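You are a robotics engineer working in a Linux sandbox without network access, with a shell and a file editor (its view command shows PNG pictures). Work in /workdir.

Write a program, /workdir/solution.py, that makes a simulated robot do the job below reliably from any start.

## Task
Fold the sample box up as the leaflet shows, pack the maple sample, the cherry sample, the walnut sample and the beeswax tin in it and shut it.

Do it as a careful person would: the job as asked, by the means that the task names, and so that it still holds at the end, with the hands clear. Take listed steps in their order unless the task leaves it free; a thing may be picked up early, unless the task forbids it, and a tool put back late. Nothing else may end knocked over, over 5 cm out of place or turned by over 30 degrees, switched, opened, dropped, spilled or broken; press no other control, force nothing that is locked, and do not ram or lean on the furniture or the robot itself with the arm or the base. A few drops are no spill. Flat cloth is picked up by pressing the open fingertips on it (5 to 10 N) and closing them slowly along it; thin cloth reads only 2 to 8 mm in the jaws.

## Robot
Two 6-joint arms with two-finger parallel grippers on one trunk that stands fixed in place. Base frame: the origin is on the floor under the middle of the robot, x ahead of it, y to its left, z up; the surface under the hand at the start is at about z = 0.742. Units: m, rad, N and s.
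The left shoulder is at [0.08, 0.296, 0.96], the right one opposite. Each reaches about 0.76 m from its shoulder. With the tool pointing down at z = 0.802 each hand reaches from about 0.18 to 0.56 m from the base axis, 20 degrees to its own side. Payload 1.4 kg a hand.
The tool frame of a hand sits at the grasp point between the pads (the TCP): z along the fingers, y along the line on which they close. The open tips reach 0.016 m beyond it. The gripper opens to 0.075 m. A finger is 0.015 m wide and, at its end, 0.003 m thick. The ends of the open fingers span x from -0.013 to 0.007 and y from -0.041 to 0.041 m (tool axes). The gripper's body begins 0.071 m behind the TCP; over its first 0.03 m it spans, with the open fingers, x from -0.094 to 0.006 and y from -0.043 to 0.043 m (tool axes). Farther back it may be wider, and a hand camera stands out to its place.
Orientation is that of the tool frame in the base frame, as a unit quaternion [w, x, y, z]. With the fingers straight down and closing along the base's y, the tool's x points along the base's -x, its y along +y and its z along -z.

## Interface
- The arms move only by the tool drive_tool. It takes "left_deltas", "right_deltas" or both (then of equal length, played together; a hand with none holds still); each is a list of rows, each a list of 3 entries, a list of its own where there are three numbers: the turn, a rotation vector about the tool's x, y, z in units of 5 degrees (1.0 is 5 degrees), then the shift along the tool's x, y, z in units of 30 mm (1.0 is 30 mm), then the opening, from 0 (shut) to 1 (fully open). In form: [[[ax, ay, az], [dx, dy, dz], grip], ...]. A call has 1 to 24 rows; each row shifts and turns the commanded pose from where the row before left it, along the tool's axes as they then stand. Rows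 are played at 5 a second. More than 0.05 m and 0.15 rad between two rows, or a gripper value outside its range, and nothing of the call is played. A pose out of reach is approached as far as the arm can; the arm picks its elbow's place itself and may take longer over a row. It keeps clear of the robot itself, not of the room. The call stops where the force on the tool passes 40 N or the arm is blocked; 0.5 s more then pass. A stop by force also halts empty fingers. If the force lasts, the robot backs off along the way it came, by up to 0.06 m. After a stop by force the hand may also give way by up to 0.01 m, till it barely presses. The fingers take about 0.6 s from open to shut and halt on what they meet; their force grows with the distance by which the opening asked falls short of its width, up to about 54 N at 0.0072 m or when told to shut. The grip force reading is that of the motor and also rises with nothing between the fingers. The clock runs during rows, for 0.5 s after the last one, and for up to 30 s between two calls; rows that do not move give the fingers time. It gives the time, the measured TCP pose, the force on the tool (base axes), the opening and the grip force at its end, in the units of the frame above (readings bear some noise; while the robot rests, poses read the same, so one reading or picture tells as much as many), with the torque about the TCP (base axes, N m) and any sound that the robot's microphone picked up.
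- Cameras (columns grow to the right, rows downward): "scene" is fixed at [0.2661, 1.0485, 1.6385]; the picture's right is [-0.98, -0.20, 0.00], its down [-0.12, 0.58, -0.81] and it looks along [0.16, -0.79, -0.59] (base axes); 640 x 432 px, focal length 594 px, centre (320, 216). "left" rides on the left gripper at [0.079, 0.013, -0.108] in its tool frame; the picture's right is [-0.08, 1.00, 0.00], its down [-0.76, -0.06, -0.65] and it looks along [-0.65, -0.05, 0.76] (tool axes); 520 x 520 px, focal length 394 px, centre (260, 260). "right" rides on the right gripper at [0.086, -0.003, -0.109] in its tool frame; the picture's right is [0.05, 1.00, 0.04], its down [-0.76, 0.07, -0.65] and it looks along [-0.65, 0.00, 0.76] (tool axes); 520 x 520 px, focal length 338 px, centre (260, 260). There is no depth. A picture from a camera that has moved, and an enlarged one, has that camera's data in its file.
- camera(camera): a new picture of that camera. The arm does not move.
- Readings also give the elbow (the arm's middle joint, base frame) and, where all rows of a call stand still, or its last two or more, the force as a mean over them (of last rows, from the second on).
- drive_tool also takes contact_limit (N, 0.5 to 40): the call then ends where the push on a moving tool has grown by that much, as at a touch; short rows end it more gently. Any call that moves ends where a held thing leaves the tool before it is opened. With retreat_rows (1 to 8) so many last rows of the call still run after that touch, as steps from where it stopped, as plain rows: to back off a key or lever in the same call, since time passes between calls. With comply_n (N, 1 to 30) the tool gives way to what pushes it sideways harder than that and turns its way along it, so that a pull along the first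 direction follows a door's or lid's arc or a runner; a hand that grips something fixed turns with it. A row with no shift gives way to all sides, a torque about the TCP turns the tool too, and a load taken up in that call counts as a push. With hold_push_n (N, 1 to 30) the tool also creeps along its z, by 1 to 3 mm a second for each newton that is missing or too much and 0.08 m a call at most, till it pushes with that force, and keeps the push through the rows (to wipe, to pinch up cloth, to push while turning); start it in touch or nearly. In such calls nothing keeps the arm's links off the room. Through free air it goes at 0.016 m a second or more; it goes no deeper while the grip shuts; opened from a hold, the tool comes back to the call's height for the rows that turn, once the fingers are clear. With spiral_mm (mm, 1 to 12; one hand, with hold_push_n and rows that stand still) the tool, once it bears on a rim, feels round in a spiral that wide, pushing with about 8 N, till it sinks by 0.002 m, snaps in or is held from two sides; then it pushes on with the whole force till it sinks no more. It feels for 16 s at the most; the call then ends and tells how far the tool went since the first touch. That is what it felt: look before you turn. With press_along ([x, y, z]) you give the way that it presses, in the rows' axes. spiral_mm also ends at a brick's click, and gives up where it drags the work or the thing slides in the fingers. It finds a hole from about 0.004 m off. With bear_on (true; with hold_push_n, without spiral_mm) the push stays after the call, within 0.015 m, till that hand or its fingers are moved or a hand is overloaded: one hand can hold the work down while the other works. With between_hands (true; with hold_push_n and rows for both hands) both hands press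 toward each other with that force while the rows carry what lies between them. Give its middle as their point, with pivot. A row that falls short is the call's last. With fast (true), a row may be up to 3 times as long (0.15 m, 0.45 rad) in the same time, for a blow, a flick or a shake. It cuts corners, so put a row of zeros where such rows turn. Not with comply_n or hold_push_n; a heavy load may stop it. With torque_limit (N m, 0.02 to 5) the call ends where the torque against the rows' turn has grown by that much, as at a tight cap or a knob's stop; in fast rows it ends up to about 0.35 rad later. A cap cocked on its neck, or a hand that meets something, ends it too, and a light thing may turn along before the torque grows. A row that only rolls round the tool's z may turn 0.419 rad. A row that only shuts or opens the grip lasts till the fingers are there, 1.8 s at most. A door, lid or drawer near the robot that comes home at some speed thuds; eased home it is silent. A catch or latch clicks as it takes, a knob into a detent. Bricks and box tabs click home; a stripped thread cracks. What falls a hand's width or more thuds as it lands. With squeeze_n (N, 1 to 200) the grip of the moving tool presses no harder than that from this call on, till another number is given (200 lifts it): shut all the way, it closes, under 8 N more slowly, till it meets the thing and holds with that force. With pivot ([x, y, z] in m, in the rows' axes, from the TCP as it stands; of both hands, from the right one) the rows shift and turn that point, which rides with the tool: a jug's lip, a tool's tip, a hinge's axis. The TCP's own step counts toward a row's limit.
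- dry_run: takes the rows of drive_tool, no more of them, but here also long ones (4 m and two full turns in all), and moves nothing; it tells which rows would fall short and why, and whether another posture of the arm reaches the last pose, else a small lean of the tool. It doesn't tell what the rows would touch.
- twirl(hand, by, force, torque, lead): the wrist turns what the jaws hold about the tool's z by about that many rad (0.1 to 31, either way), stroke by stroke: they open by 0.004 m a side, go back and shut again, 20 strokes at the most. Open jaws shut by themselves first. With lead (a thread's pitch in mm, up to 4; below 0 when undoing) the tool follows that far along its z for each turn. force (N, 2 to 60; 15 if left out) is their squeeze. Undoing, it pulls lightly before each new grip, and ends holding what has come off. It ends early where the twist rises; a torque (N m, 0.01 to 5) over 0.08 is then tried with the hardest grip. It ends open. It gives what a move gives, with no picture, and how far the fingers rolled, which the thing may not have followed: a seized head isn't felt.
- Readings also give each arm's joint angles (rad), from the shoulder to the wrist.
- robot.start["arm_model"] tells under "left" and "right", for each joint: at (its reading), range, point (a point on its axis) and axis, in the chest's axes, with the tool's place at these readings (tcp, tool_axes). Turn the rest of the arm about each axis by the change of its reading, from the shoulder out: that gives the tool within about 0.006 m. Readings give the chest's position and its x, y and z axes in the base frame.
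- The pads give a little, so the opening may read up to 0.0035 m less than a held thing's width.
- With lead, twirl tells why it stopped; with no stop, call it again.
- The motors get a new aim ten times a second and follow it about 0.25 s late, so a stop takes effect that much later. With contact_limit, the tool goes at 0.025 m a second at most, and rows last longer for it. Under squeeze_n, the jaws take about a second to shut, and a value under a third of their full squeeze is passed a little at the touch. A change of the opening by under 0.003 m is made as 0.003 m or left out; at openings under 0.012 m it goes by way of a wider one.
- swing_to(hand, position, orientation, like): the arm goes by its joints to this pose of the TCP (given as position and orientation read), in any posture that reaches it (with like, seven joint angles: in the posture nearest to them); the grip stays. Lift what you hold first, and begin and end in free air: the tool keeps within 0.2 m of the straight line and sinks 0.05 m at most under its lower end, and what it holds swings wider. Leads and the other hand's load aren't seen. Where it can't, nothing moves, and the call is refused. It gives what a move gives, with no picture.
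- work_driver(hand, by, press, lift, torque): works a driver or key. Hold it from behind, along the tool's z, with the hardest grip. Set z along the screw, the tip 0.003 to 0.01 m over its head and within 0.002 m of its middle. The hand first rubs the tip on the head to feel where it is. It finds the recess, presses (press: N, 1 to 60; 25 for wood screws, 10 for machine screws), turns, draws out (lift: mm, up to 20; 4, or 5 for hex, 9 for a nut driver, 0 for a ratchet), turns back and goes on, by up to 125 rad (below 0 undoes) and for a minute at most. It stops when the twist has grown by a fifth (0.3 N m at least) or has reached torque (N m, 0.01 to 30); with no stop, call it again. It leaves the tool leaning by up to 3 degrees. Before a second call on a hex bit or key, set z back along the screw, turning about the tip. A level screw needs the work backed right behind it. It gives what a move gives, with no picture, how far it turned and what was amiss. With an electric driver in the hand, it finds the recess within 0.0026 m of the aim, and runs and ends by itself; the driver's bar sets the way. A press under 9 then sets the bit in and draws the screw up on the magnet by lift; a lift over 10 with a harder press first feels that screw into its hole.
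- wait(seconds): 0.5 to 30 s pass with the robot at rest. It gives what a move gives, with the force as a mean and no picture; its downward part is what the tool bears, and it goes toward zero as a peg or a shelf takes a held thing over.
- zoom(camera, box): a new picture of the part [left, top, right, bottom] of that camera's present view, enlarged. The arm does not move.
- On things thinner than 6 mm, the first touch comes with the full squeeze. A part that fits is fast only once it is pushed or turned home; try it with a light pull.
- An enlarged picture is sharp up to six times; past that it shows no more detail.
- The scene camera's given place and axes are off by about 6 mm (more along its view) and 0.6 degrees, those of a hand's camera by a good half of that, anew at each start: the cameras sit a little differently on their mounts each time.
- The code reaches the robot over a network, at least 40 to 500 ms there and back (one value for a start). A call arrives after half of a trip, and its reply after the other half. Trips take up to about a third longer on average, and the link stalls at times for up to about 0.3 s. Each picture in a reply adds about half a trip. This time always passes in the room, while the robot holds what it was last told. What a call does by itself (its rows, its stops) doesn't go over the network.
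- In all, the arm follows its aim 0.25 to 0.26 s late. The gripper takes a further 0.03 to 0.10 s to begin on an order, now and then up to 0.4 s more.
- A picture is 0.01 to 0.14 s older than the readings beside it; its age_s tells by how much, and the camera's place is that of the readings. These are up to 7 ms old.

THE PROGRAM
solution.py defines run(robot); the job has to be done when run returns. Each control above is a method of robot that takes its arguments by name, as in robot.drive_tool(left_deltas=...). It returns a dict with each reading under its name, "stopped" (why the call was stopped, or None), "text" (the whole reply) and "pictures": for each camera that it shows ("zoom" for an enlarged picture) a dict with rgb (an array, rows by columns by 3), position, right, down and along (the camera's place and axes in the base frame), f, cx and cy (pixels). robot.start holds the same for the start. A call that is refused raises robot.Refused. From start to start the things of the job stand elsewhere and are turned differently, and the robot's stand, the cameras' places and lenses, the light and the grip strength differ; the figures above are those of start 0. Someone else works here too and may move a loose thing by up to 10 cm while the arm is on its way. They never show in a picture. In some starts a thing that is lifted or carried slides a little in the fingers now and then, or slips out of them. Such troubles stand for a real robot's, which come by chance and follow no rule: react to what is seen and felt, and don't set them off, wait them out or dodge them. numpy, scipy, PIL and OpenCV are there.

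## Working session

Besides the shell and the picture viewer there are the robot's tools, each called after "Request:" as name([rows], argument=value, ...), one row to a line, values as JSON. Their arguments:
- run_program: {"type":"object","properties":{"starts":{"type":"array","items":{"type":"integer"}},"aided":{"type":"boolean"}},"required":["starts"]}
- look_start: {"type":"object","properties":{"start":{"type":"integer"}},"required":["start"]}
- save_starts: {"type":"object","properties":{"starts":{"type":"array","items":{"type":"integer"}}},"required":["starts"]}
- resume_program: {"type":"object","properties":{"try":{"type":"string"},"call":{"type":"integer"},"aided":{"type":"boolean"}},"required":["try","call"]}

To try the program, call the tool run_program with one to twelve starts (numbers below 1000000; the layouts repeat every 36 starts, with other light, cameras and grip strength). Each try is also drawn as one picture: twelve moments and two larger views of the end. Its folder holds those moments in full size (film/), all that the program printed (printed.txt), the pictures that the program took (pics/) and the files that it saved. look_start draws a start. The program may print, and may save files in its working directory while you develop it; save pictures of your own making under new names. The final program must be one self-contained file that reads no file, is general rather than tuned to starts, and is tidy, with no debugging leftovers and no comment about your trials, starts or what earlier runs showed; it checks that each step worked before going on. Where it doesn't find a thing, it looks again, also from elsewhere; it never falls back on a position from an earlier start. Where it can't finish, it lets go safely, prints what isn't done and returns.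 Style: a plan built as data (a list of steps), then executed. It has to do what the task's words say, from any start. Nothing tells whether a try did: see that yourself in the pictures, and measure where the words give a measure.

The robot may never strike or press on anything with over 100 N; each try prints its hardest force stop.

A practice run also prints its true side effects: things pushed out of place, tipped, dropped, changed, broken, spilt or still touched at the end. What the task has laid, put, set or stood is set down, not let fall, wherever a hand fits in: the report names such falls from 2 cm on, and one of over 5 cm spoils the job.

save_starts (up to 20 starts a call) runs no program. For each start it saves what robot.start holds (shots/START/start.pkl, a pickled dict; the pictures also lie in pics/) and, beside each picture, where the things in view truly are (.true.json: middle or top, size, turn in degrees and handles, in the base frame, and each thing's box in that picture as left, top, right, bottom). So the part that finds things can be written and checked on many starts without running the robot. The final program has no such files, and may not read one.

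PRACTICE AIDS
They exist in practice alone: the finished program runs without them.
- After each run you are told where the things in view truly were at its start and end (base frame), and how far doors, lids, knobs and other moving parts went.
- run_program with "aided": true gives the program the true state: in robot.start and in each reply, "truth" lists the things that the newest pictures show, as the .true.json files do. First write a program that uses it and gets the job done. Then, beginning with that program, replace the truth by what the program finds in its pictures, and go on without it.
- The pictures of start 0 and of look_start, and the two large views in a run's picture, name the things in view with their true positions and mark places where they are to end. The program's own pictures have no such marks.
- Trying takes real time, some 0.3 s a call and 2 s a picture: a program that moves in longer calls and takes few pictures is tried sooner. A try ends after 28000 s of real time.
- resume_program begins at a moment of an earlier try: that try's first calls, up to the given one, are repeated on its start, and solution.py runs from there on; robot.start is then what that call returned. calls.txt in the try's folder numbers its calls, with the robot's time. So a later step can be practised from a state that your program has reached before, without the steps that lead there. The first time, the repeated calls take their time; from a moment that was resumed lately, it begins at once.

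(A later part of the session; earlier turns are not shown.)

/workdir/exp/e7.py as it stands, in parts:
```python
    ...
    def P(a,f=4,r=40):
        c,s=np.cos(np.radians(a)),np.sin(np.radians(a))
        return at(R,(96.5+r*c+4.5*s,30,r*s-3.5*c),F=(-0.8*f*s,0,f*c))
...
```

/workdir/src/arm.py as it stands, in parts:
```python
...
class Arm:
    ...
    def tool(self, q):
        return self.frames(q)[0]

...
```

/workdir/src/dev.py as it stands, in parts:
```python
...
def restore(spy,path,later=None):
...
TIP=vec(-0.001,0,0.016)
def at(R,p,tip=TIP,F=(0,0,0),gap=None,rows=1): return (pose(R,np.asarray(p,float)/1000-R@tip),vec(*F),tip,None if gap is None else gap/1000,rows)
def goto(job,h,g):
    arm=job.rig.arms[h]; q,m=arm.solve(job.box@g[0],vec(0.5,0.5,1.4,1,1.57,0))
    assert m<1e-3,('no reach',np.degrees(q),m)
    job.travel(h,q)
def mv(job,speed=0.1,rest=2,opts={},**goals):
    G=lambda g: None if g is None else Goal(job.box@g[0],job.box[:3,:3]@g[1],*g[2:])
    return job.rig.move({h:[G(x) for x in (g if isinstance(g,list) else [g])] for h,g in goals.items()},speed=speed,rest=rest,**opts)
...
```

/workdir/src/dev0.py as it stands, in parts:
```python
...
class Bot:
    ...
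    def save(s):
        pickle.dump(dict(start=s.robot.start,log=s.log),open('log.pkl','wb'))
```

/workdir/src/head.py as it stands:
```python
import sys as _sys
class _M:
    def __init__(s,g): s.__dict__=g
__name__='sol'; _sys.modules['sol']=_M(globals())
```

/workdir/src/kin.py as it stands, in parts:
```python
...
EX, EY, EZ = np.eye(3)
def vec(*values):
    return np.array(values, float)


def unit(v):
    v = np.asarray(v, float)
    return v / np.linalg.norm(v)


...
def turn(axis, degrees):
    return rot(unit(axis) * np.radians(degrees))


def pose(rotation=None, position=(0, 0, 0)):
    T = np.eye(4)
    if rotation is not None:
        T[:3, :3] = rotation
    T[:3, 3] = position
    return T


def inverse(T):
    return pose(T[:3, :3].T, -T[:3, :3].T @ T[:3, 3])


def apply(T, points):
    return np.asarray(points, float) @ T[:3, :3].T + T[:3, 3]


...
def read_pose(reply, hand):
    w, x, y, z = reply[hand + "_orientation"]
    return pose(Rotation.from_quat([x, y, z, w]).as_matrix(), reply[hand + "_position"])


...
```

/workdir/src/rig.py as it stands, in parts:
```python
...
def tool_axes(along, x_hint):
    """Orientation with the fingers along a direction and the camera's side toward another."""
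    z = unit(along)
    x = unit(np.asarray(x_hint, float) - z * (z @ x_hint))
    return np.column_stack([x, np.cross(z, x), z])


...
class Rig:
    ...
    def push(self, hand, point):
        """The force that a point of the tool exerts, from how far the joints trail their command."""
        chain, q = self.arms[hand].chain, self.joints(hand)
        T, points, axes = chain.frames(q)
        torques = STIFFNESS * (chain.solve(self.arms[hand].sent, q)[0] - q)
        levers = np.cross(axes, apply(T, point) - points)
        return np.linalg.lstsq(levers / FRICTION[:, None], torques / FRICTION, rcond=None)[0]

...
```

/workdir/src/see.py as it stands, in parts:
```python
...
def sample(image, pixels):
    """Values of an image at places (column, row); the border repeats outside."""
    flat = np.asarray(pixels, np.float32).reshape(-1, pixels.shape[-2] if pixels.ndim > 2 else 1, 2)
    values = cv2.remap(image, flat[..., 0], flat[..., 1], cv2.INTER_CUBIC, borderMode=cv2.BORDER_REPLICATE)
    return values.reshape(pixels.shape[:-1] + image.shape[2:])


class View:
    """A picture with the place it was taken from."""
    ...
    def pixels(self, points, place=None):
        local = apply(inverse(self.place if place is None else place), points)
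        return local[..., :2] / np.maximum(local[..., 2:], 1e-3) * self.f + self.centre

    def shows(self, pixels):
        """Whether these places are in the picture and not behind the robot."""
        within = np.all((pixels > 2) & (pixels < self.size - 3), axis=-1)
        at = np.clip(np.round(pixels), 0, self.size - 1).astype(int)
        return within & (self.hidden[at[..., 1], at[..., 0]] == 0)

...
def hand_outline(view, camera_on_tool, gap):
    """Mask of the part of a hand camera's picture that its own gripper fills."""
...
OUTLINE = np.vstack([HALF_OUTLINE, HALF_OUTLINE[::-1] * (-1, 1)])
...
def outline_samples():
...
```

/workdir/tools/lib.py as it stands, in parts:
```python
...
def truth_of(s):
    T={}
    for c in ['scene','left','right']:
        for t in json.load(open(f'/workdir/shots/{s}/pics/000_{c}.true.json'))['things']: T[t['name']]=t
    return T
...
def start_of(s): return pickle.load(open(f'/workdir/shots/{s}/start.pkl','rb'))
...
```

View /workdir/start0/pics/000_scene.png

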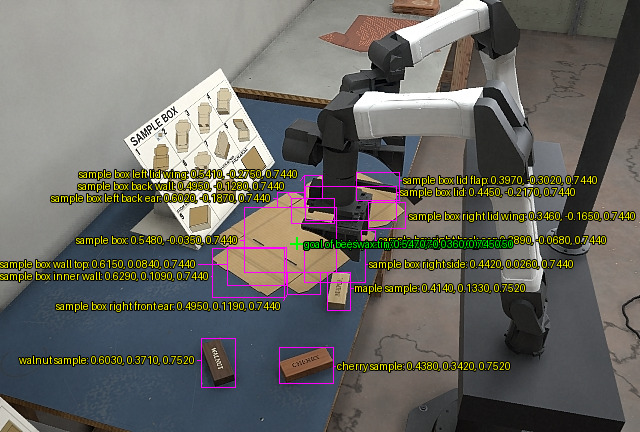

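```bash
cd /workdir && ls runs pics | head -60; ls runs/001*/ runs/001*/pics; cat tools/show.py tools/dry.py; python3 -c "
import json
t=json.load(open('shots/2/pics/000_scene.true.json'))
for x in t['things']: print(x)
print({k:v for k,v in t.items() if k!='things'})"
```

```text
pics:

runs:
003_start2
004_start2
005_start2
006_start2
007_start2
008_start2
009_start2
010_start2
011_start2
012_start2
013_start2
014_start2
015_start2
016_start2
017_start2
018_start2
019_start2
020_start2
021_start2
022_start2
023_start2
024_start2
025_start2
026_start2
027_start2
028_start2
029_start2
030_start2
import sys,pickle,glob,re
from PIL import Image, ImageDraw
# usage: show.py run tagregex cols scale [slice]
run=sorted(glob.glob(f'/workdir/runs/{sys.argv[1]}*'))[-1] if sys.argv[1]!='last' else sorted(glob.glob('/workdir/runs/*'),key=lambda p:int(p.split('/')[-1].split('_')[0]))[-1]
L=pickle.load(open(run+'/log.pkl','rb'))['log']
P=[e for e in L if e['kind']=='pic']
sel=[(i,e) for i,e in enumerate(P) if re.search(sys.argv[2],e['cam']+':'+e['tag'])]
if len(sys.argv)>5: sel=eval('sel['+sys.argv[5]+']')
cols=int(sys.argv[3]);sc=float(sys.argv[4])
ims=[Image.fromarray(e['pic']['rgb']) for i,e in sel]
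ims=[i.resize((int(i.width*sc),int(i.height*sc)),Image.LANCZOS) for i in ims]
w=max(i.width for i in ims);h=max(i.height for i in ims)
M=Image.new('RGB',(w*cols,h*((len(ims)+cols-1)//cols)));d=ImageDraw.Draw(M)
for k,i in enumerate(ims):
    M.paste(i,((k%cols)*w,(k//cols)*h)); d.text(((k%cols)*w+3,(k//cols)*h+3),f"{sel[k][0]} {sel[k][1]['tag']}",fill=(255,255,0))
M.save('/tmp/m.png'); print(run,len(ims),M.size)
import os,io,contextlib,tempfile
src=open('/workdir/solution.py').read()
lib=open('/workdir/tools/lib.py').read()
exec(compile(src,'solution.py','exec')); exec(lib[lib.index('class Kinematic'):])
os.chdir(tempfile.mkdtemp())
_restore=restore
class DD(dict):
    def __missing__(s,k): return 45
def restore(spy,*a):
    job=_restore(spy,*a); k=Kinematic(spy.start,job.rig.reply)
    for h in HANDS: k.T[h]=job.rig.arms[h].sent.copy()
    k.camera=lambda camera:dict(pictures={camera:spy.start['pictures'][camera]}); k.zoom=lambda camera,box:dict(pictures={'zoom':spy.start['pictures'][camera]}); k.wait=lambda **kw:k.r
    spy.robot=k; return job
_peek=peek
def peek(*a,**k): return DD()
def checkpoint(*a): pass
class R: start={}; Refused=RuntimeError
o=io.StringIO()
with contextlib.redirect_stdout(o): run(R())
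t=o.getvalue(); i=t.find('Traceback')
print('DRY OK' if i<0 else 'DRY FAIL '+' | '.join(l.strip()[:150] for l in t[i:-2002].split('\n') if 'main' in l or not l.startswith(' '))+'\n'+'\n'.join(l for l in t[t.find('in main',i):].split('\n')[1:3]))
if len(_sys.argv)>1: print(t[:-2002])
{'name': 'sample box', 'centre': [0.441, -0.019, 0.737], 'size': [0.193, 0.163, 0.003], 'yaw': -159.0, 'tilt': 0, 'foot_top_z': [0.736, 0.739], 'box': [228, 186, 372, 288]}
{'name': 'maple sample', 'centre': [0.522, 0.287, 0.744], 'size': [0.094, 0.038, 0.017], 'yaw': 90.0, 'tilt': 0, 'foot_top_z': [0.736, 0.753], 'box': [278, 110, 308, 143]}
{'name': 'sample box inside', 'top': [0.442, -0.02, 0.739], 'size': [0.166, 0.126], 'yaw': -159.0}
{'name': 'cherry sample', 'centre': [0.386, 0.282, 0.744], 'size': [0.094, 0.038, 0.017], 'yaw': -52.0, 'tilt': 0, 'foot_top_z': [0.736, 0.753], 'box': [223, 136, 255, 155]}
{'name': 'walnut sample', 'centre': [0.685, 0.321, 0.744], 'size': [0.094, 0.038, 0.017], 'yaw': 93.0, 'tilt': 0, 'foot_top_z': [0.736, 0.753], 'box': [342, 89, 374, 119]}
{'name': 'beeswax tin', 'centre': [0.312, -0.243, 0.745], 'size': [0.048, 0.048, 0.018], 'yaw': -84.0, 'tilt': 0, 'foot_top_z': [0.736, 0.754], 'box': [246, 337, 279, 371]}
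{'name': 'sample box right side', 'centre': [0.327, -0.062, 0.737], 'moves': 'turns', 'axis': [-0.35, 0.94, 0.0], 'pivot': [0.351, -0.053, 0.737], 'now': 0.0, 'shut_open': [90.0, 0.0], 'box': [205, 233, 284, 303]}
{'name': 'sample box right front ear', 'centre': [0.289, 0.039, 0.737], 'handles': [[0.285, 0.061, 0.737]], 'moves': 'turns', 'axis': [0.94, 0.35, 0.0], 'pivot': [0.299, 0.011, 0.737], 'now': -0.0, 'shut_open': [90.0, 0.0], 'box': [193, 216, 227, 246]}
{'name': 'sample box inner wall', 'centre': [0.383, 0.135, 0.737], 'handles': [[0.377, 0.151, 0.737]], 'moves': 'turns', 'axis': [0.94, 0.35, 0.0], 'pivot': [0.392, 0.112, 0.737], 'now': -0.0, 'shut_open': [90.0, 0.0], 'box': [200, 161, 293, 214]}
{'name': 'sample box wall top', 'centre': [0.393, 0.109, 0.737], 'moves': 'turns', 'axis': [0.94, 0.35, 0.0], 'pivot': [0.394, 0.105, 0.737], 'now': -0.0, 'shut_open': [90.0, 0.0], 'box': [212, 172, 296, 216]}
{'name': 'sample box right back ear', 'centre': [0.365, -0.162, 0.737], 'handles': [[0.377, -0.181, 0.737]], 'moves': 'turns', 'axis': [-0.94, -0.35, 0.0], 'pivot': [0.354, -0.135, 0.737], 'now': 0.0, 'shut_open': [90.0, 0.0], 'box': [259, 287, 305, 322]}
{'name': 'sample box front wall', 'centre': [0.403, 0.082, 0.737], 'moves': 'turns', 'axis': [0.94, 0.35, 0.0], 'pivot': [0.412, 0.058, 0.737], 'now': -0.0, 'shut_open': [90.0, 0.0], 'box': [212, 173, 313, 232]}
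{'name': 'sample box left front ear', 'centre': [0.517, 0.125, 0.737], 'handles': [[0.5, 0.143, 0.737]], 'moves': 'turns', 'axis': [0.94, 0.35, 0.0], 'pivot': [0.528, 0.098, 0.737], 'now': -0.0, 'shut_open': [90.0, 0.0], 'box': [297, 164, 333, 186]}
{'name': 'sample box back wall', 'centre': [0.479, -0.119, 0.737], 'moves': 'turns', 'axis': [-0.94, -0.35, 0.0], 'pivot': [0.47, -0.095, 0.737], 'now': -0.0, 'shut_open': [90.0, 0.0], 'box': [285, 232, 394, 308]}
{'name': 'sample box right lid wing', 'centre': [0.412, -0.257, 0.737], 'handles': [[0.402, -0.273, 0.737]], 'moves': 'turns', 'axis': [-0.35, 0.94, 0.0], 'pivot': [0.429, -0.247, 0.737], 'now': 0.0, 'shut_open': [90.0, 0.0], 'box': [304, 308, 372, 378]}
{'name': 'sample box left side', 'centre': [0.555, 0.025, 0.737], 'moves': 'turns', 'axis': [0.35, -0.94, 0.0], 'pivot': [0.531, 0.016, 0.737], 'now': 0.0, 'shut_open': [90.0, 0.0], 'box': [315, 176, 392, 231]}
{'time_s': 0.0}ls: cannot access 'runs/001*/': No such file or directory
ls: cannot access 'runs/001*/pics': No such file or directory
```

```bash
cd /workdir && cat > /tmp/l.py <<'E'
exec(open('/workdir/tools/lib.py').read())
from PIL import Image
import os
best=[]
for s in range(36):
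    for c in ('left','right'):
        im=np.array(Image.open(f'shots/{s}/pics/000_{c}.png').convert('RGB')).astype(int)
        w=((im.min(2)>170)&(im.max(2)-im.min(2)<40)).sum()
        best.append((w,s,c))
best.sort(reverse=True); print(best[:6])
L=pickle.load(open('runs/009_start2/log.pkl','rb'))['log']
b=[]
for i,e in enumerate(L):
    if e['kind']=='pic':
        im=e['pic']['rgb'].astype(int); b.append((((im.min(2)>170)&(im.max(2)-im.min(2)<40)).sum(),i))
b.sort(reverse=True); print(b[:4])
ims=[Image.open(f'shots/{s}/pics/000_{c}.png').convert('RGB') for _,s,c in best[:1]]+[Image.fromarray(L[i]['pic']['rgb']) for _,i in b[:1]]
M=Image.new('RGB',(1560,780))
for k,i in enumerate(ims): M.paste(i.resize((780,780),Image.LANCZOS),(780*k,0))
M.save('/tmp/m.png')
E
python3 /tmp/l.py; ls /tmp/*.png
```

```text
[(np.int64(31035), 34, 'left'), (np.int64(27628), 10, 'left'), (np.int64(24248), 13, 'left'), (np.int64(23187), 12, 'right'), (np.int64(20676), 17, 'left'), (np.int64(20419), 29, 'right')]
[(np.int64(50600), 53), (np.int64(44528), 42), (np.int64(43904), 40), (np.int64(17688), 36)]
/tmp/m.png
/tmp/m0.png
/tmp/m1.png
/tmp/m2.png
```

View /tmp/m.png

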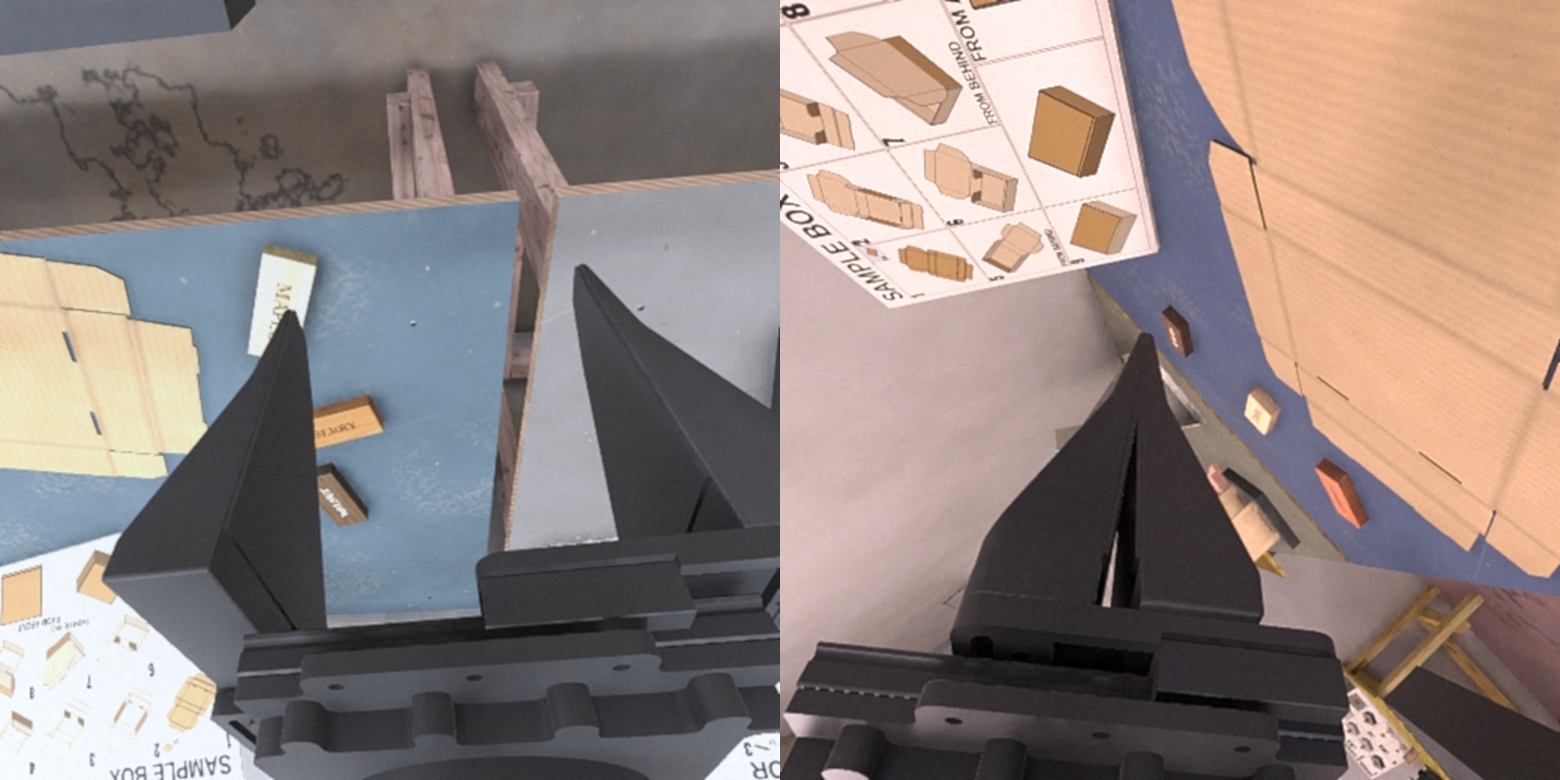

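```bash
cd /workdir
python3 tools/show.py 030 '.' 3 1.0 '-3:'; tail -c 2600 runs/030*/printed.txt | head -c 600; ls runs/030*/ runs/030*/film
```

```text
/workdir/runs/030_start2 3 (1560, 520)

[123] off: rbe=-4.2 rfe=-4.2 rs=81.6 box [0.424, -0.093, 0.737] -156.0 tilt 0
     r cmd [62.1 30.  20.1] is [71.3 26.7 24.2] F [ 7.2 -0.8 10.2] g0.0 push [-4.   1.7 -9.5] G 37.5 dR [-0.5 -1.   0.2]
[125] again: rbe=-12.4 rfe=-12.4 rs=140.2 box [0.424, -0.093, 0.737] -155.0 tilt 0
[127] held: rbe=-12.5 rfe=-12.5 rs=140.2 box [0.425, -0.093, 0.737] -155.0 tilt 0
     r cmd [135.  30.  34.] is [136.5  29.8  32.6] F [-3.   0.5 -1.3] g0.0 push [ 0.5 -0.   1.9] G 37.7 dR [-0.4 -0.3  0. ]
[129] off: rbe=-4 rfe=-4 rs=82.6 box [0.425, -0.093, 0.737] -155.0 tilt 0
CHECKPOINT end call 129 clock 271.1
.runs/030_start2/:
calls.txt
ck_end.pkl
film
film.png
log.pkl
pics
printed.txt
solution.py

runs/030_start2/film:
00_196s.png
01_196s.png
02_209s.png
03_209s.png
04_222s.png
05_222s.png
06_236s.png
07_236s.png
08_267s.png
09_267s.png
10_272s.png
11_272s.png
```

View /tmp/m.png

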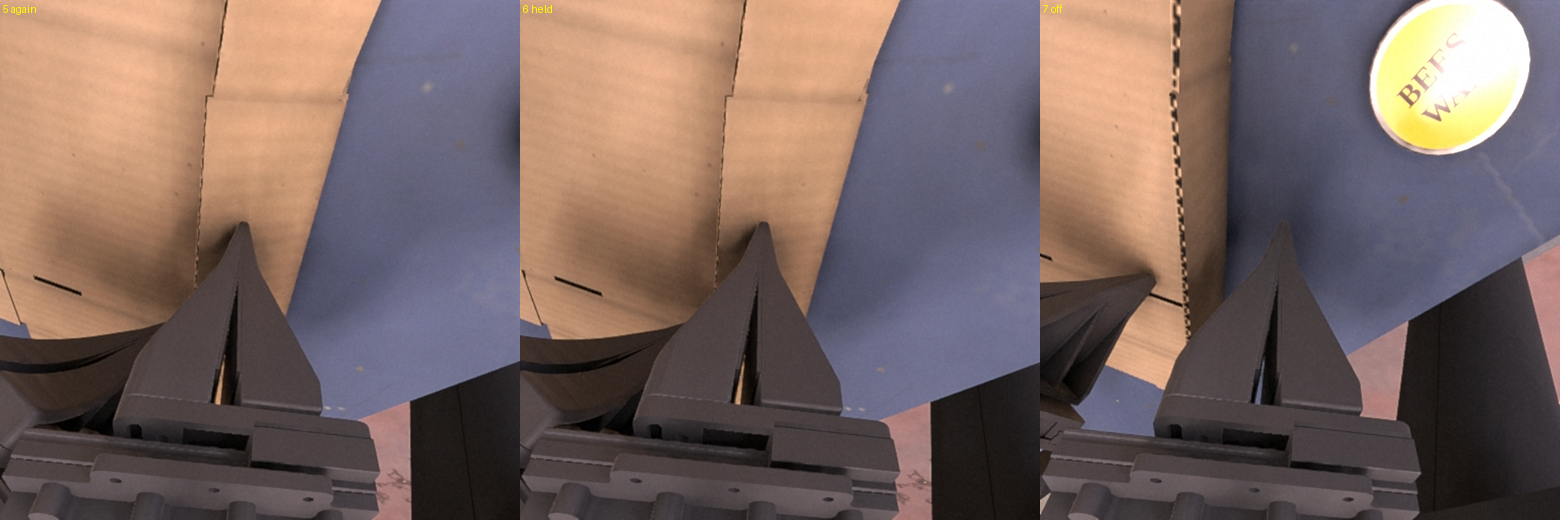

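```bash
cd /workdir && cat > tools/edges.py <<'E'
exec(open('/workdir/tools/lib.py').read())
from PIL import Image, ImageDraw
xs=np.arange(0.1,1.0,0.004); ys=np.arange(-0.7,0.7,0.004)
X,Y=np.meshgrid(xs,ys,indexing='ij')
tiles=[]; out={}
for s in range(36):
    st=start_of(s); T=truth_of(s); b=T['sample box']; z=b['foot_top_z'][0]
    B=pose(turn(EZ,b['yaw']),b['centre']); G=np.stack([X,Y,np.full_like(X,z)],-1)
    pts,nr=outline_samples(); ring=apply(B,pts+nr*0.02)
    tot=np.zeros(X.shape,bool); front=np.zeros(X.shape,bool)
    for c in ('scene','left','right'):
        v=View(st['pictures'][c],c)
        if c!='scene': v.hidden=hand_outline(v,inverse(read_pose(st,c))@v.place,0.075)
        px=v.pixels(ring); col=sample(v.smooth,px); w=sample(v.warmth,px); ok=v.shows(px)&(w<-0.04)
        if ok.sum()<5: continue
        ch=lambda c:(c+5)/(c+5).sum(-1,keepdims=True)
        ref=np.median(ch(col[ok]),0); px=v.pixels(G); img=sample(v.smooth,px)
        m=(np.linalg.norm(ch(img)-ref,axis=-1)<0.55*np.linalg.norm(ref-1/3))&v.shows(px)
        m=cv2.morphologyEx(m.astype(np.uint8),cv2.MORPH_OPEN,np.ones((3,3)))>0
        tot|=m
        if c=='scene': base=img.copy()
    inside=np.zeros(X.shape,np.uint8); o=apply(B,np.c_[OUTLINE,0*OUTLINE[:,0]]); cv2.fillPoly(inside,[np.int32(np.c_[(o[:,1]+.7)/.004,(o[:,0]-.1)/.004])],1)
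    n,lab=cv2.connectedComponents((tot|(cv2.dilate(inside,np.ones((5,5)))>0)).astype(np.uint8)); tot&=lab==lab[inside>0][0]
    first=np.array([(ys[j],xs[np.argmax(tot[:,j])]) for j in range(len(ys)) if tot[:,j].any()])
    best=max(((np.sum(np.abs(first[:,1]-k*first[:,0]-c)<0.005),k,c) for k in np.arange(-.4,.4,.01) for c in np.arange(.11,.45,.002)))
    out[s]=best[1:]
    near=o[np.argmin(o[:,0]-best[1]*o[:,1])]
    print(s,'edge x@0 %.3f slope %.0f n=%d'%(best[2],np.degrees(np.arctan(best[1])),best[0]),'box',b['centre'][:2],b['yaw'],end=' | ' if s%2==0 else '\n')
    base[tot]=base[tot]*.5+(0,110,0); base[inside>0]=(200,150,80)
    im=Image.fromarray(np.uint8(np.clip(base,0,255))[::-1,::-1]); d=ImageDraw.Draw(im); P=lambda x,y:((.7-y)/.004,(1-x)/.004)
    d.line([P(best[2]+best[1]*y,y) for y in(-.7,.7)],fill='red'); d.text((2,2),str(s),fill='yellow')
    for x in (.44,.62): d.line([P(x,.2),P(x,-.2)],fill='white')
    for k,t in T.items():
        if k.endswith(('sample','tin')): x,y=P(*t['centre'][:2]); d.ellipse([x-6,y-6,x+6,y+6],outline='magenta')
    tiles.append(im.resize((315,202)))
pickle.dump(out,open('tools/edges.pkl','wb'))
M=Image.new('RGB',(315*6,202*6))
for k,t in enumerate(tiles): M.paste(t,(k%6*315,k//6*202))
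M.save('/tmp/m.png')
E
python3 tools/edges.py
```

```text
0 edge x@0 0.344 slope 4 n=195 box [0.548, -0.035] 151.0 | 1 edge x@0 0.234 slope -3 n=239 box [0.441, 0.011] 159.0
2 edge x@0 0.240 slope 4 n=150 box [0.441, -0.019] -159.0 | 3 edge x@0 0.252 slope -1 n=254 box [0.487, -0.193] 19.0
4 edge x@0 0.214 slope -1 n=197 box [0.48, -0.012] -163.0 | 5 edge x@0 0.212 slope 4 n=147 box [0.446, -0.059] -162.0
6 edge x@0 0.218 slope -7 n=167 box [0.48, 0.038] -165.0 | 7 edge x@0 0.294 slope -6 n=151 box [0.484, 0.225] 144.0
8 edge x@0 0.242 slope 4 n=169 box [0.418, -0.047] 19.0 | 9 edge x@0 0.276 slope -7 n=166 box [0.469, 0.008] 172.0
10 edge x@0 0.198 slope 2 n=168 box [0.428, -0.24] -13.0 | 11 edge x@0 0.210 slope 5 n=117 box [0.358, 0.007] 160.0
12 edge x@0 0.288 slope 0 n=172 box [0.47, 0.077] -169.0 | 13 edge x@0 0.236 slope -5 n=173 box [0.386, 0.07] -169.0
14 edge x@0 0.204 slope 6 n=245 box [0.443, 0.086] -164.0 | 15 edge x@0 0.242 slope -7 n=137 box [0.42, 0.067] 148.0
16 edge x@0 0.244 slope 4 n=188 box [0.481, 0.138] -178.0 | 17 edge x@0 0.308 slope 6 n=125 box [0.458, -0.133] 12.0
18 edge x@0 0.258 slope 2 n=200 box [0.407, 0.1] -147.0 | 19 edge x@0 0.212 slope 4 n=115 box [0.365, -0.087] 173.0
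20 edge x@0 0.250 slope -1 n=213 box [0.436, 0.103] 167.0 | 21 edge x@0 0.252 slope -2 n=154 box [0.48, 0.195] -175.0
22 edge x@0 0.254 slope 6 n=168 box [0.416, -0.013] 171.0 | 23 edge x@0 0.198 slope 1 n=232 box [0.413, 0.062] -172.0
24 edge x@0 0.202 slope -3 n=189 box [0.335, 0.054] -165.0 | 25 edge x@0 0.284 slope 3 n=76 box [0.422, 0.059] 162.0
26 edge x@0 0.188 slope 0 n=232 box [0.355, 0.128] 156.0 | 27 edge x@0 0.260 slope -6 n=159 box [0.387, 0.259] -176.0
28 edge x@0 0.248 slope -1 n=272 box [0.515, 0.024] 142.0 | 29 edge x@0 0.296 slope -10 n=114 box [0.495, -0.092] -13.0
30 edge x@0 0.228 slope -4 n=135 box [0.374, 0.158] 160.0 | 31 edge x@0 0.240 slope 3 n=78 box [0.47, -0.13] 155.0
32 edge x@0 0.210 slope -4 n=157 box [0.388, -0.053] 6.0 | 33 edge x@0 0.262 slope -6 n=191 box [0.4, 0.123] -161.0
34 edge x@0 0.280 slope 0 n=172 box [0.446, 0.095] 166.0 | 35 edge x@0 0.180 slope -6 n=196 box [0.337, 0.087] -172.0
```

View /tmp/m.png

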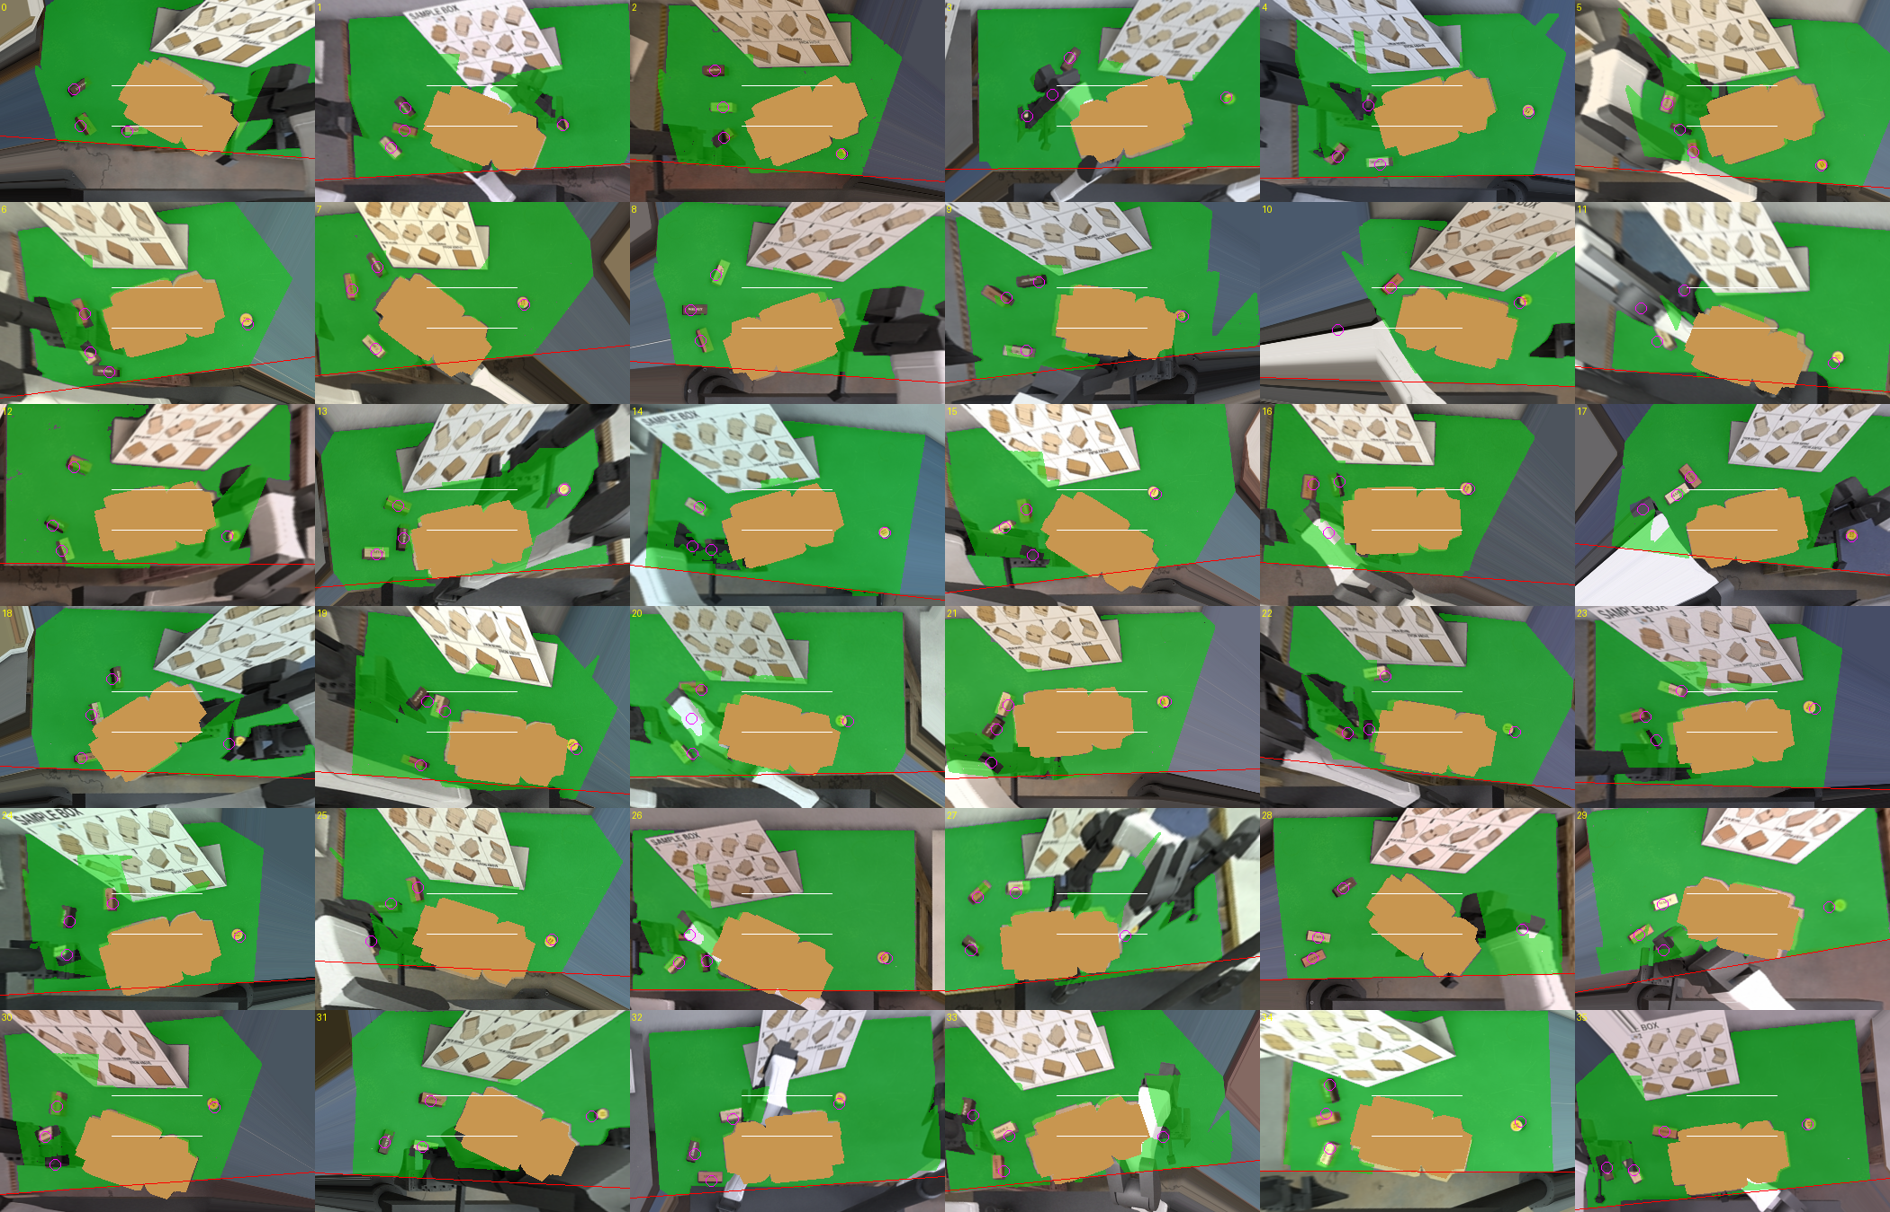

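```bash
cd /workdir && for r in 016 017 018; do echo == $r; sed -n '/^def main/,$p' runs/$r*/solution.py | head -24 | cut -c1-200; cut -c1-170 runs/$r*/printed.txt | head -n -1 | head -14; done
```

```text
== 016
def main(spy):
    job=restore(spy,'009/survey'); rig=job.rig
    R0=tool_axes((0,0,-1),EY); sg=np.sign(R0[0,1])
    inner=lambda g:vec(-0.001,-sg*g/2000,0.016); outer=lambda g:vec(-0.001,sg*g/2000,0.016)
    A=lambda roll,u,w,g,F=0,gap=None,rows=1:at(turn(EY,-roll)@R0,(u,10,w),inner(g),(0,0,-F),g if gap is None else gap,rows)
    def go(T,t='',**k): mv(job,right=T,speed=0.05,**k); g=rig.gap('right')*1000; s1(job,'right',inner(g),t); print('            outer',apply(inverse(job.box)@rig.tool('right'),outer(g))*1000,'T',job.b
    S=lambda t:peek(job,t,('right',))
    goto(job,'right',A(-2,77,30,75)); go(A(-2,77,10,75))
    go([A(-2,77,-1,75,rows=3),A(-2,77,2,75,12)]); S('down'); checkpoint(job,'down')
    def K(th,a):
        x,z=a+51*np.cos(np.radians(th)),51*np.sin(np.radians(th))-2.5
        g=np.hypot(x,z); return A(np.degrees(np.arctan2(z,x)),96.5-a,2,g,12,gap=g-2,rows=2)
    go(K(0,16)); S('sq')
    go([K(10,15),K(20,14)]); S('20')
    go([K(30,13),K(40,12)]); S('40')
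    checkpoint(job,'40')
    go([K(50,11),K(60,10)]); S('60')
    checkpoint(job,'60')
    g=K(60,10); go((g[0],g[1],g[2],0.075,2)); S('open')
    go(A(30,70,60,75)); S('away')
    spy.wait(seconds=10); S('10s')
    spy.wait(seconds=30); S('40s')
     r cmd [77.1 10.  10. ] is [77.1 11.7 12.7] F [-0.6  0.3  1.2] g74.9 G 0.0 dR [-0.1  0.  -0.4]
            outer [151.9  11.2  10. ] T [-4.2 -2.7 -1. ]
     r cmd [77.1 10.   2. ] is [78.3 12.2  2.3] F [-0.1  0.9 12.3] g74.9 G 0.1 dR [-0.2 -0.4 -0.4]
            outer [153.2  11.6   0.1] T [-8.1 63.  -3. ]
[61] down:  box [0.441, -0.019, 0.737] -159.0 tilt 0
CHECKPOINT down call 61 clock 120.8
     r cmd [80.8 10.   2. ] is [81.8 11.3  2.6] F [ 1.2  0.4 12.4] g66.5 G 6.0 dR [-0.3 -0.1 -0.4]
            outer [148.3  10.8   0.2] T [ 0.1 48.1  4. ]
[63] sq:  box [0.442, -0.018, 0.737] -159.0 tilt 0
     r cmd [83.7 10.   2.3] is [82.7  9.7  2.2] F [ 4.8  1.2 11.6] g61.2 G 0.0 dR [0.  0.9 0.2]
            outer [142.4   9.9  15.7] T [-0.3 38.6 -2. ]
[65] 20:  box [0.443, -0.018, 0.737] -159.0 tilt 0
Traceback (most recent call last):
  File "solution.py", line 808, in run
== 017
def main(spy):
    job=restore(spy,'009/survey'); rig=job.rig; h='right'
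    R0=tool_axes((0,0,-1),EY); sg=-np.sign(R0[0,1])
    inner=lambda g:vec(-0.001,-sg*g/2000,0.016); outer=lambda g:vec(-0.001,sg*g/2000,0.016)
    A=lambda roll,u,w,g,F=0,gap=None,rows=1:at(turn(EY,roll)@R0,(-u,10,w),inner(g),(0,0,-F),g if gap is None else gap,rows)
    def go(T,t='',**k): mv(job,**{h:T},speed=0.05,**k); g=rig.gap(h)*1000; s1(job,h,inner(g),t); print('            outer',apply(inverse(job.box)@rig.tool(h),outer(g))*1000,'T',job.box[:3,:3].T@rig.re
    S=lambda t:peek(job,t,(h,))
    goto(job,h,A(-2,77,30,75)); go(A(-2,77,10,75))
    go([A(-2.5,77,-1,75,rows=3),A(-2.5,77,2,75,12)]); S('down'); checkpoint(job,'down')
    def K(th,a):
        x,z=a+51*np.cos(np.radians(th)),51*np.sin(np.radians(th))-2.5
        g=np.hypot(x,z); return A(np.degrees(np.arctan2(z,x)),96.5-a,2,g,12,gap=g-4,rows=2)
    go(K(0,17)); S('sq')
    go([K(10,15),K(20,13)]); S('20')
    go([K(30,12),K(40,11)]); S('40')
    checkpoint(job,'40')
    go([K(50,10),K(60,9)]); S('60')
    checkpoint(job,'60')
    g=K(60,9); go((g[0],g[1],g[2],0.075,2)); S('open')
    go(A(30,70,60,75)); S('away')
    spy.wait(seconds=10); S('10s')
    spy.wait(seconds=30); S('40s')
Traceback (most recent call last):
  File "solution.py", line 808, in run
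    try: main(spy)
         ~~~~^^^^^
  File "solution.py", line 853, in main
    goto(job,h,A(-2,77,30,75)); go(A(-2,77,10,75))
    ~~~~^^^^^^^^^^^^^^^^^^^^^^
  File "solution.py", line 818, in goto
    assert m<1e-3,('no reach',np.degrees(q),m)
           ^^^^^^
AssertionError: ('no reach', array([ 36. ,  89.4,   3.1,  86.9,  89.6, -79.7]), np.float64(0.0639617039646524))
== 018
def main(spy):
    job=restore(spy,'009/survey'); rig=job.rig; h='right'
    RD=tool_axes((0,0,-1),EY+EX*0.6)
    goto(job,h,at(RD,(20,60,30),gap=75)); mv(job,right=[at(RD,(20,60,0)),at(RD,(20,60,2),F=(0,0,-8))],speed=0.05); s1(job,h)
    mv(job,right=[at(RD,(105,160,2),F=(1.5,1.5,-8))],speed=0.05); s1(job,h)
    mv(job,right=[at(RD,(105,160,2)),at(RD,(105,160,10)),at(RD,(105,160,90))],speed=0.1)
    job.box=job.box@pose(None,(0.078,0.092,0)); refit(job,h); checkpoint(job,'near')
    R0=tool_axes((0,0,-1),EY); sg=-np.sign(R0[0,1])
    inner=lambda g:vec(-0.001,-sg*g/2000,0.016); outer=lambda g:vec(-0.001,sg*g/2000,0.016)
    A=lambda roll,u,w,g,F=0,gap=None,rows=1:at(turn(EY,roll)@R0,(-u,10,w),inner(g),(0,0,-F),g if gap is None else gap,rows)
    def go(T,t='',**k): mv(job,**{h:T},speed=0.05,**k); g=rig.gap(h)*1000; s1(job,h,inner(g),t); print('            outer',apply(inverse(job.box)@rig.tool(h),outer(g))*1000,'T',job.box[:3,:3].T@rig.re
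    S=lambda t:peek(job,t,(h,))
    goto(job,h,A(-2,77,30,75)); go(A(-2,77,10,75))
    go([A(-2.5,77,-1,75,rows=3),A(-2.5,77,2,75,12)]); S('down'); checkpoint(job,'down')
    def K(th,a):
        x,z=a+51*np.cos(np.radians(th)),51*np.sin(np.radians(th))-2.5
        g=np.hypot(x,z); return A(np.degrees(np.arctan2(z,x)),96.5-a,2,g,12,gap=g-4,rows=2)
    go(K(0,17)); S('sq')
    go([K(10,15),K(20,13)]); S('20')
    go([K(30,12),K(40,11)]); S('40')
    checkpoint(job,'40')
    go([K(50,10),K(60,9)]); S('60')
    checkpoint(job,'60')
    g=K(60,9); go((g[0],g[1],g[2],0.075,2)); S('open')
     r cmd [20. 60.  2.] is [19.9 60.7  2.2] F [-4.9 -0.6  8.6] g0.0 G 40.8 dR [-0.5  0.1 -0.5]
     r cmd [105. 160.   2.] is [ 87.  148.7   3.2] F [-6.1 -3.5  7. ] g0.0 G 41.0 dR [-1.8  3.6  0.5]
refit [-28.3 -27.9  -1.1] [0.1 0.1 2.8]
CHECKPOINT near call 62 clock 125.0
Traceback (most recent call last):
  File "solution.py", line 808, in run
    try: main(spy)
         ~~~~^^^^^
  File "solution.py", line 865, in main
    goto(job,h,A(-2,77,30,75)); go(A(-2,77,10,75))
    ~~~~^^^^^^^^^^^^^^^^^^^^^^
  File "solution.py", line 818, in goto
    assert m<1e-3,('no reach',np.degrees(q),m)
           ^^^^^^
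```

```bash
cd /workdir && cat > exp/e8.py <<'E'
def main(spy):
    job=restore(spy,'009/survey'); rig=job.rig; h='right'; B0=job.box.copy()
    def tb():
        spy.camera(camera=h); b=spy.truth['sample box']; return pose(turn(EZ,b['yaw']),b['centre'])
    T0=None; sgn=1
    for name,along,gap,F,sp in [('v3',(0,0,-1),0,3,.05),('v20',(0,0,-1),0,20,.05),('v8slow',(0,0,-1),0,8,.012),('v8fast',(0,0,-1),0,8,.2),('open8',(0,0,-1),75,8,.05),('open20',(0,0,-1),75,20,.05),('tilt8',(-.5,-.4,-1),0,8,.05),('tiltopen',(-.5,-.4,-1),75,12,.05)]:
        R=tool_axes(along,vec(.5,.4,0)); p=vec(20,40,2); d=sgn*vec(30,40,0); sgn=-sgn
        if T0 is None: goto(job,h,at(R,p+(0,0,30)))
        mv(job,right=[at(R,p+(0,0,20),gap=gap,rows=4),at(R,p-(0,0,2)),at(R,p,F=(0,0,-F))],speed=0.08)
        a=tb(); f0=apply(rig.tool(h),TIP); T0=a if T0 is None else T0
        FF=vec(0,0,-F)+0.4*F*unit(d)
        mv(job,right=[at(R,p+.1*d,F=FF),at(R,p+d,F=FF)],speed=sp); b=tb(); f1=apply(rig.tool(h),TIP)
        print(name,'finger',(f1-f0)*1000,'box',(apply(b@inverse(a),f0)-f0)*1000,'push',job.box[:3,:3].T@rig.push(h,TIP),'F',job.box[:3,:3].T@rig.reply[h+'_force'])
        mv(job,right=[at(R,p+d),at(R,p+d+(0,0,20))]); job.box=B0@inverse(T0)@b
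E
./mk e8
```

```text
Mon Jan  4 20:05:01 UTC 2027
```

Request:
resume_program(try="009_start2", call=57, aided=true)

```text
start 2: the program ran to its end; ended at 192 s after 41 calls; force stops 0; side effects: the hand isn't clear of sample box; picture: runs/031_start2/film.png
truly, at the start (base frame, m): sample box middle [0.441, -0.019, 0.737], turned -159.0 degrees; maple sample middle [0.522, 0.287, 0.744], turned 90.0 degrees; sample box inside top [0.442, -0.02, 0.739], turned -159.0 degrees; cherry sample middle [0.386, 0.282, 0.744], turned -52.0 degrees; walnut sample middle [0.685, 0.321, 0.744], turned 93.0 degrees; beeswax tin middle [0.312, -0.243, 0.745], turned -84.0 degrees; sample box right side middle [0.327, -0.062, 0.737], turned to 0.0 degrees (shut 90.0, open 0.0); sample box right front ear middle [0.289, 0.039, 0.737], turned to -0.0 degrees (shut 90.0, open 0.0); sample box inner wall middle [0.383, 0.135, 0.737], turned to -0.0 degrees (shut 90.0, open 0.0); sample box wall top middle [0.393, 0.109, 0.737], turned to -0.0 degrees (shut 90.0, open 0.0); sample box right back ear middle [0.365, -0.162, 0.737], turned to 0.0 degrees (shut 90.0, open 0.0); sample box front wall middle [0.403, 0.082, 0.737], turned to -0.0 degrees (shut 90.0, open 0.0); sample box left front ear middle [0.517, 0.125, 0.737], turned to -0.0 degrees (shut 90.0, open 0.0); sample box back wall middle [0.479, -0.119, 0.737], turned to -0.0 degrees (shut 90.0, open 0.0); sample box right lid wing middle [0.412, -0.257, 0.737], turned to 0.0 degrees (shut 90.0, open 0.0); sample box left side middle [0.555, 0.025, 0.737], turned to 0.0 degrees (shut 90.0, open 0.0)
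truly, at the end (base frame, m): sample box middle [0.462, 0.009, 0.737], turned -158.0 degrees; maple sample middle [0.522, 0.287, 0.744], turned 90.0 degrees; sample box inside top [0.463, 0.007, 0.739], turned -158.0 degrees; cherry sample middle [0.386, 0.282, 0.744], turned -52.0 degrees; walnut sample middle [0.685, 0.321, 0.744], turned 93.0 degrees; beeswax tin middle [0.312, -0.243, 0.745], turned -84.0 degrees; sample box back wall middle [0.503, -0.091, 0.737], turned to -0.0 degrees (shut 90.0, open 0.0); sample box right side middle [0.349, -0.038, 0.737], turned to 0.1 degrees (shut 90.0, open 0.0); sample box right back ear middle [0.39, -0.136, 0.737], turned to 0.3 degrees (shut 90.0, open 0.0); sample box front wall middle [0.421, 0.108, 0.737], turned to 0.0 degrees (shut 90.0, open 0.0); sample box left side middle [0.575, 0.055, 0.737], turned to 0.1 degrees (shut 90.0, open 0.0); sample box left back ear middle [0.615, -0.044, 0.737], turned to 0.1 degrees (shut 90.0, open 0.0); sample box lid middle [0.541, -0.185, 0.737], turned to -0.0 degrees (shut 90.0, open 0.0); sample box right front ear middle [0.308, 0.062, 0.737], turned to 0.0 degrees (shut 90.0, open 0.0); sample box wall top middle [0.41, 0.135, 0.737], turned to -0.0 degrees (shut 90.0, open 0.0); sample box right lid wing middle [0.439, -0.23, 0.737], turned to 0.0 degrees (shut 90.0, open 0.0)
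truly, parts that move: sample box right side turns from 90 (shut) to 0 (open) degrees: 0 at the start, 0 to 0.1 on the way, 0.1 at the end; sample box right front ear turns from 90 (shut) to 0 (open) degrees: -0 at the start, -0 to -0 on the way, 0 at the end; sample box inner wall turns from 90 (shut) to 0 (open) degrees: -0 at the start, -0 to -0 on the way, -0 at the end; sample box wall top turns from 90 (shut) to 0 (open) degrees: -0 at the start, -0 to -0 on the way, -0 at the end; sample box right back ear turns from 90 (shut) to 0 (open) degrees: 0 at the start, 0 to 0.3 on the way, 0.3 at the end; sample box front wall turns from 90 (shut) to 0 (open) degrees: -0 at the start, -0 to 0.1 on the way, 0 at the end; sample box left front ear turns from 90 (shut) to 0 (open) degrees: -0 at the start, -0 to 0.1 on the way, 0.1 at the end; sample box back wall turns from 90 (shut) to 0 (open) degrees: -0 at the start, -0 to -0 on the way, -0 at the end
F [-4.2 -4.   7.5]
v8fast finger [14.8 44.8  3.1] box [12.3 34.   0. ] push [-1.4 -2.6 -8.2] F [5.  3.6 9.1]
open8 finger [-10.5 -41.5  -1.3] box [ -8.3 -28.    0. ] push [ 2.5  3.6 -8.2] F [-5.2 -3.6  7.2]
open20 finger [12.8 40.8  3.5] box [13.7 36.1  0. ] push [ -4.2  -6.7 -20. ] F [ 6.4  7.5 21.3]
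tilt8 finger [ -8.7 -40.2  -0.6] box [ -6.5 -30.    0. ] push [ 2.9  3.7 -7.4] F [-3.8 -3.5  6.7]
tiltopen finger [13.5 47.5  0.3] box [13.2 35.9  0. ] push [ -3.8  -4.6 -14.6] F [ 4.5  5.  12.9]
................................................................................................................................................................................................................................................................................................................................................................................................................................................................................................................................................................................................................................................................................................................................................................................................................................................................................................................................................................................................................................................................................................................................................................................................................................................................................................................................................................................................................................................................................................................................................................................................................................................................................................................................................................................................................................................................................................................................................................................................................................................................................
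```

```bash
cd /workdir && ./out
```

```text
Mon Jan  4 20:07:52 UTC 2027
/workdir/runs/031_start2
v3 finger [-14.  -42.6   0.5] box [ -6.3 -21.9   0. ] push [ 1.   1.5 -3.7] F [-7.7 -2.9  3.1]
v20 finger [12.5 41.7  1.6] box [13.3 37.9  0. ] push [ -4.5  -6.8 -19.4] F [ 7.5  7.9 21.4]
v8slow finger [-10.3 -41.2  -0.8] box [-10. -38.   0.] push [ 2.6  3.4 -8.4] F [-4.2 -4.   7.5]
v8fast finger [14.8 44.8  3.1] box [12.3 34.   0. ] push [-1.4 -2.6 -8.2] F [5.  3.6 9.1]
open8 finger [-10.5 -41.5  -1.3] box [ -8.3 -28.    0. ] push [ 2.5  3.6 -8.2] F [-5.2 -3.6  7.2]
open20 finger [12.8 40.8  3.5] box [13.7 36.1  0. ] push [ -4.2  -6.7 -20. ] F [ 6.4  7.5 21.3]
tilt8 finger [ -8.7 -40.2  -0.6] box [ -6.5 -30.    0. ] push [ 2.9  3.7 -7.4] F [-3.8 -3.5  6.7]
tiltopen finger [13.5 47.5  0.3] box [13.2 35.9  0. ] push [ -3.8  -4.6 -14.6] F [ 4.5  5.  12.9]
```

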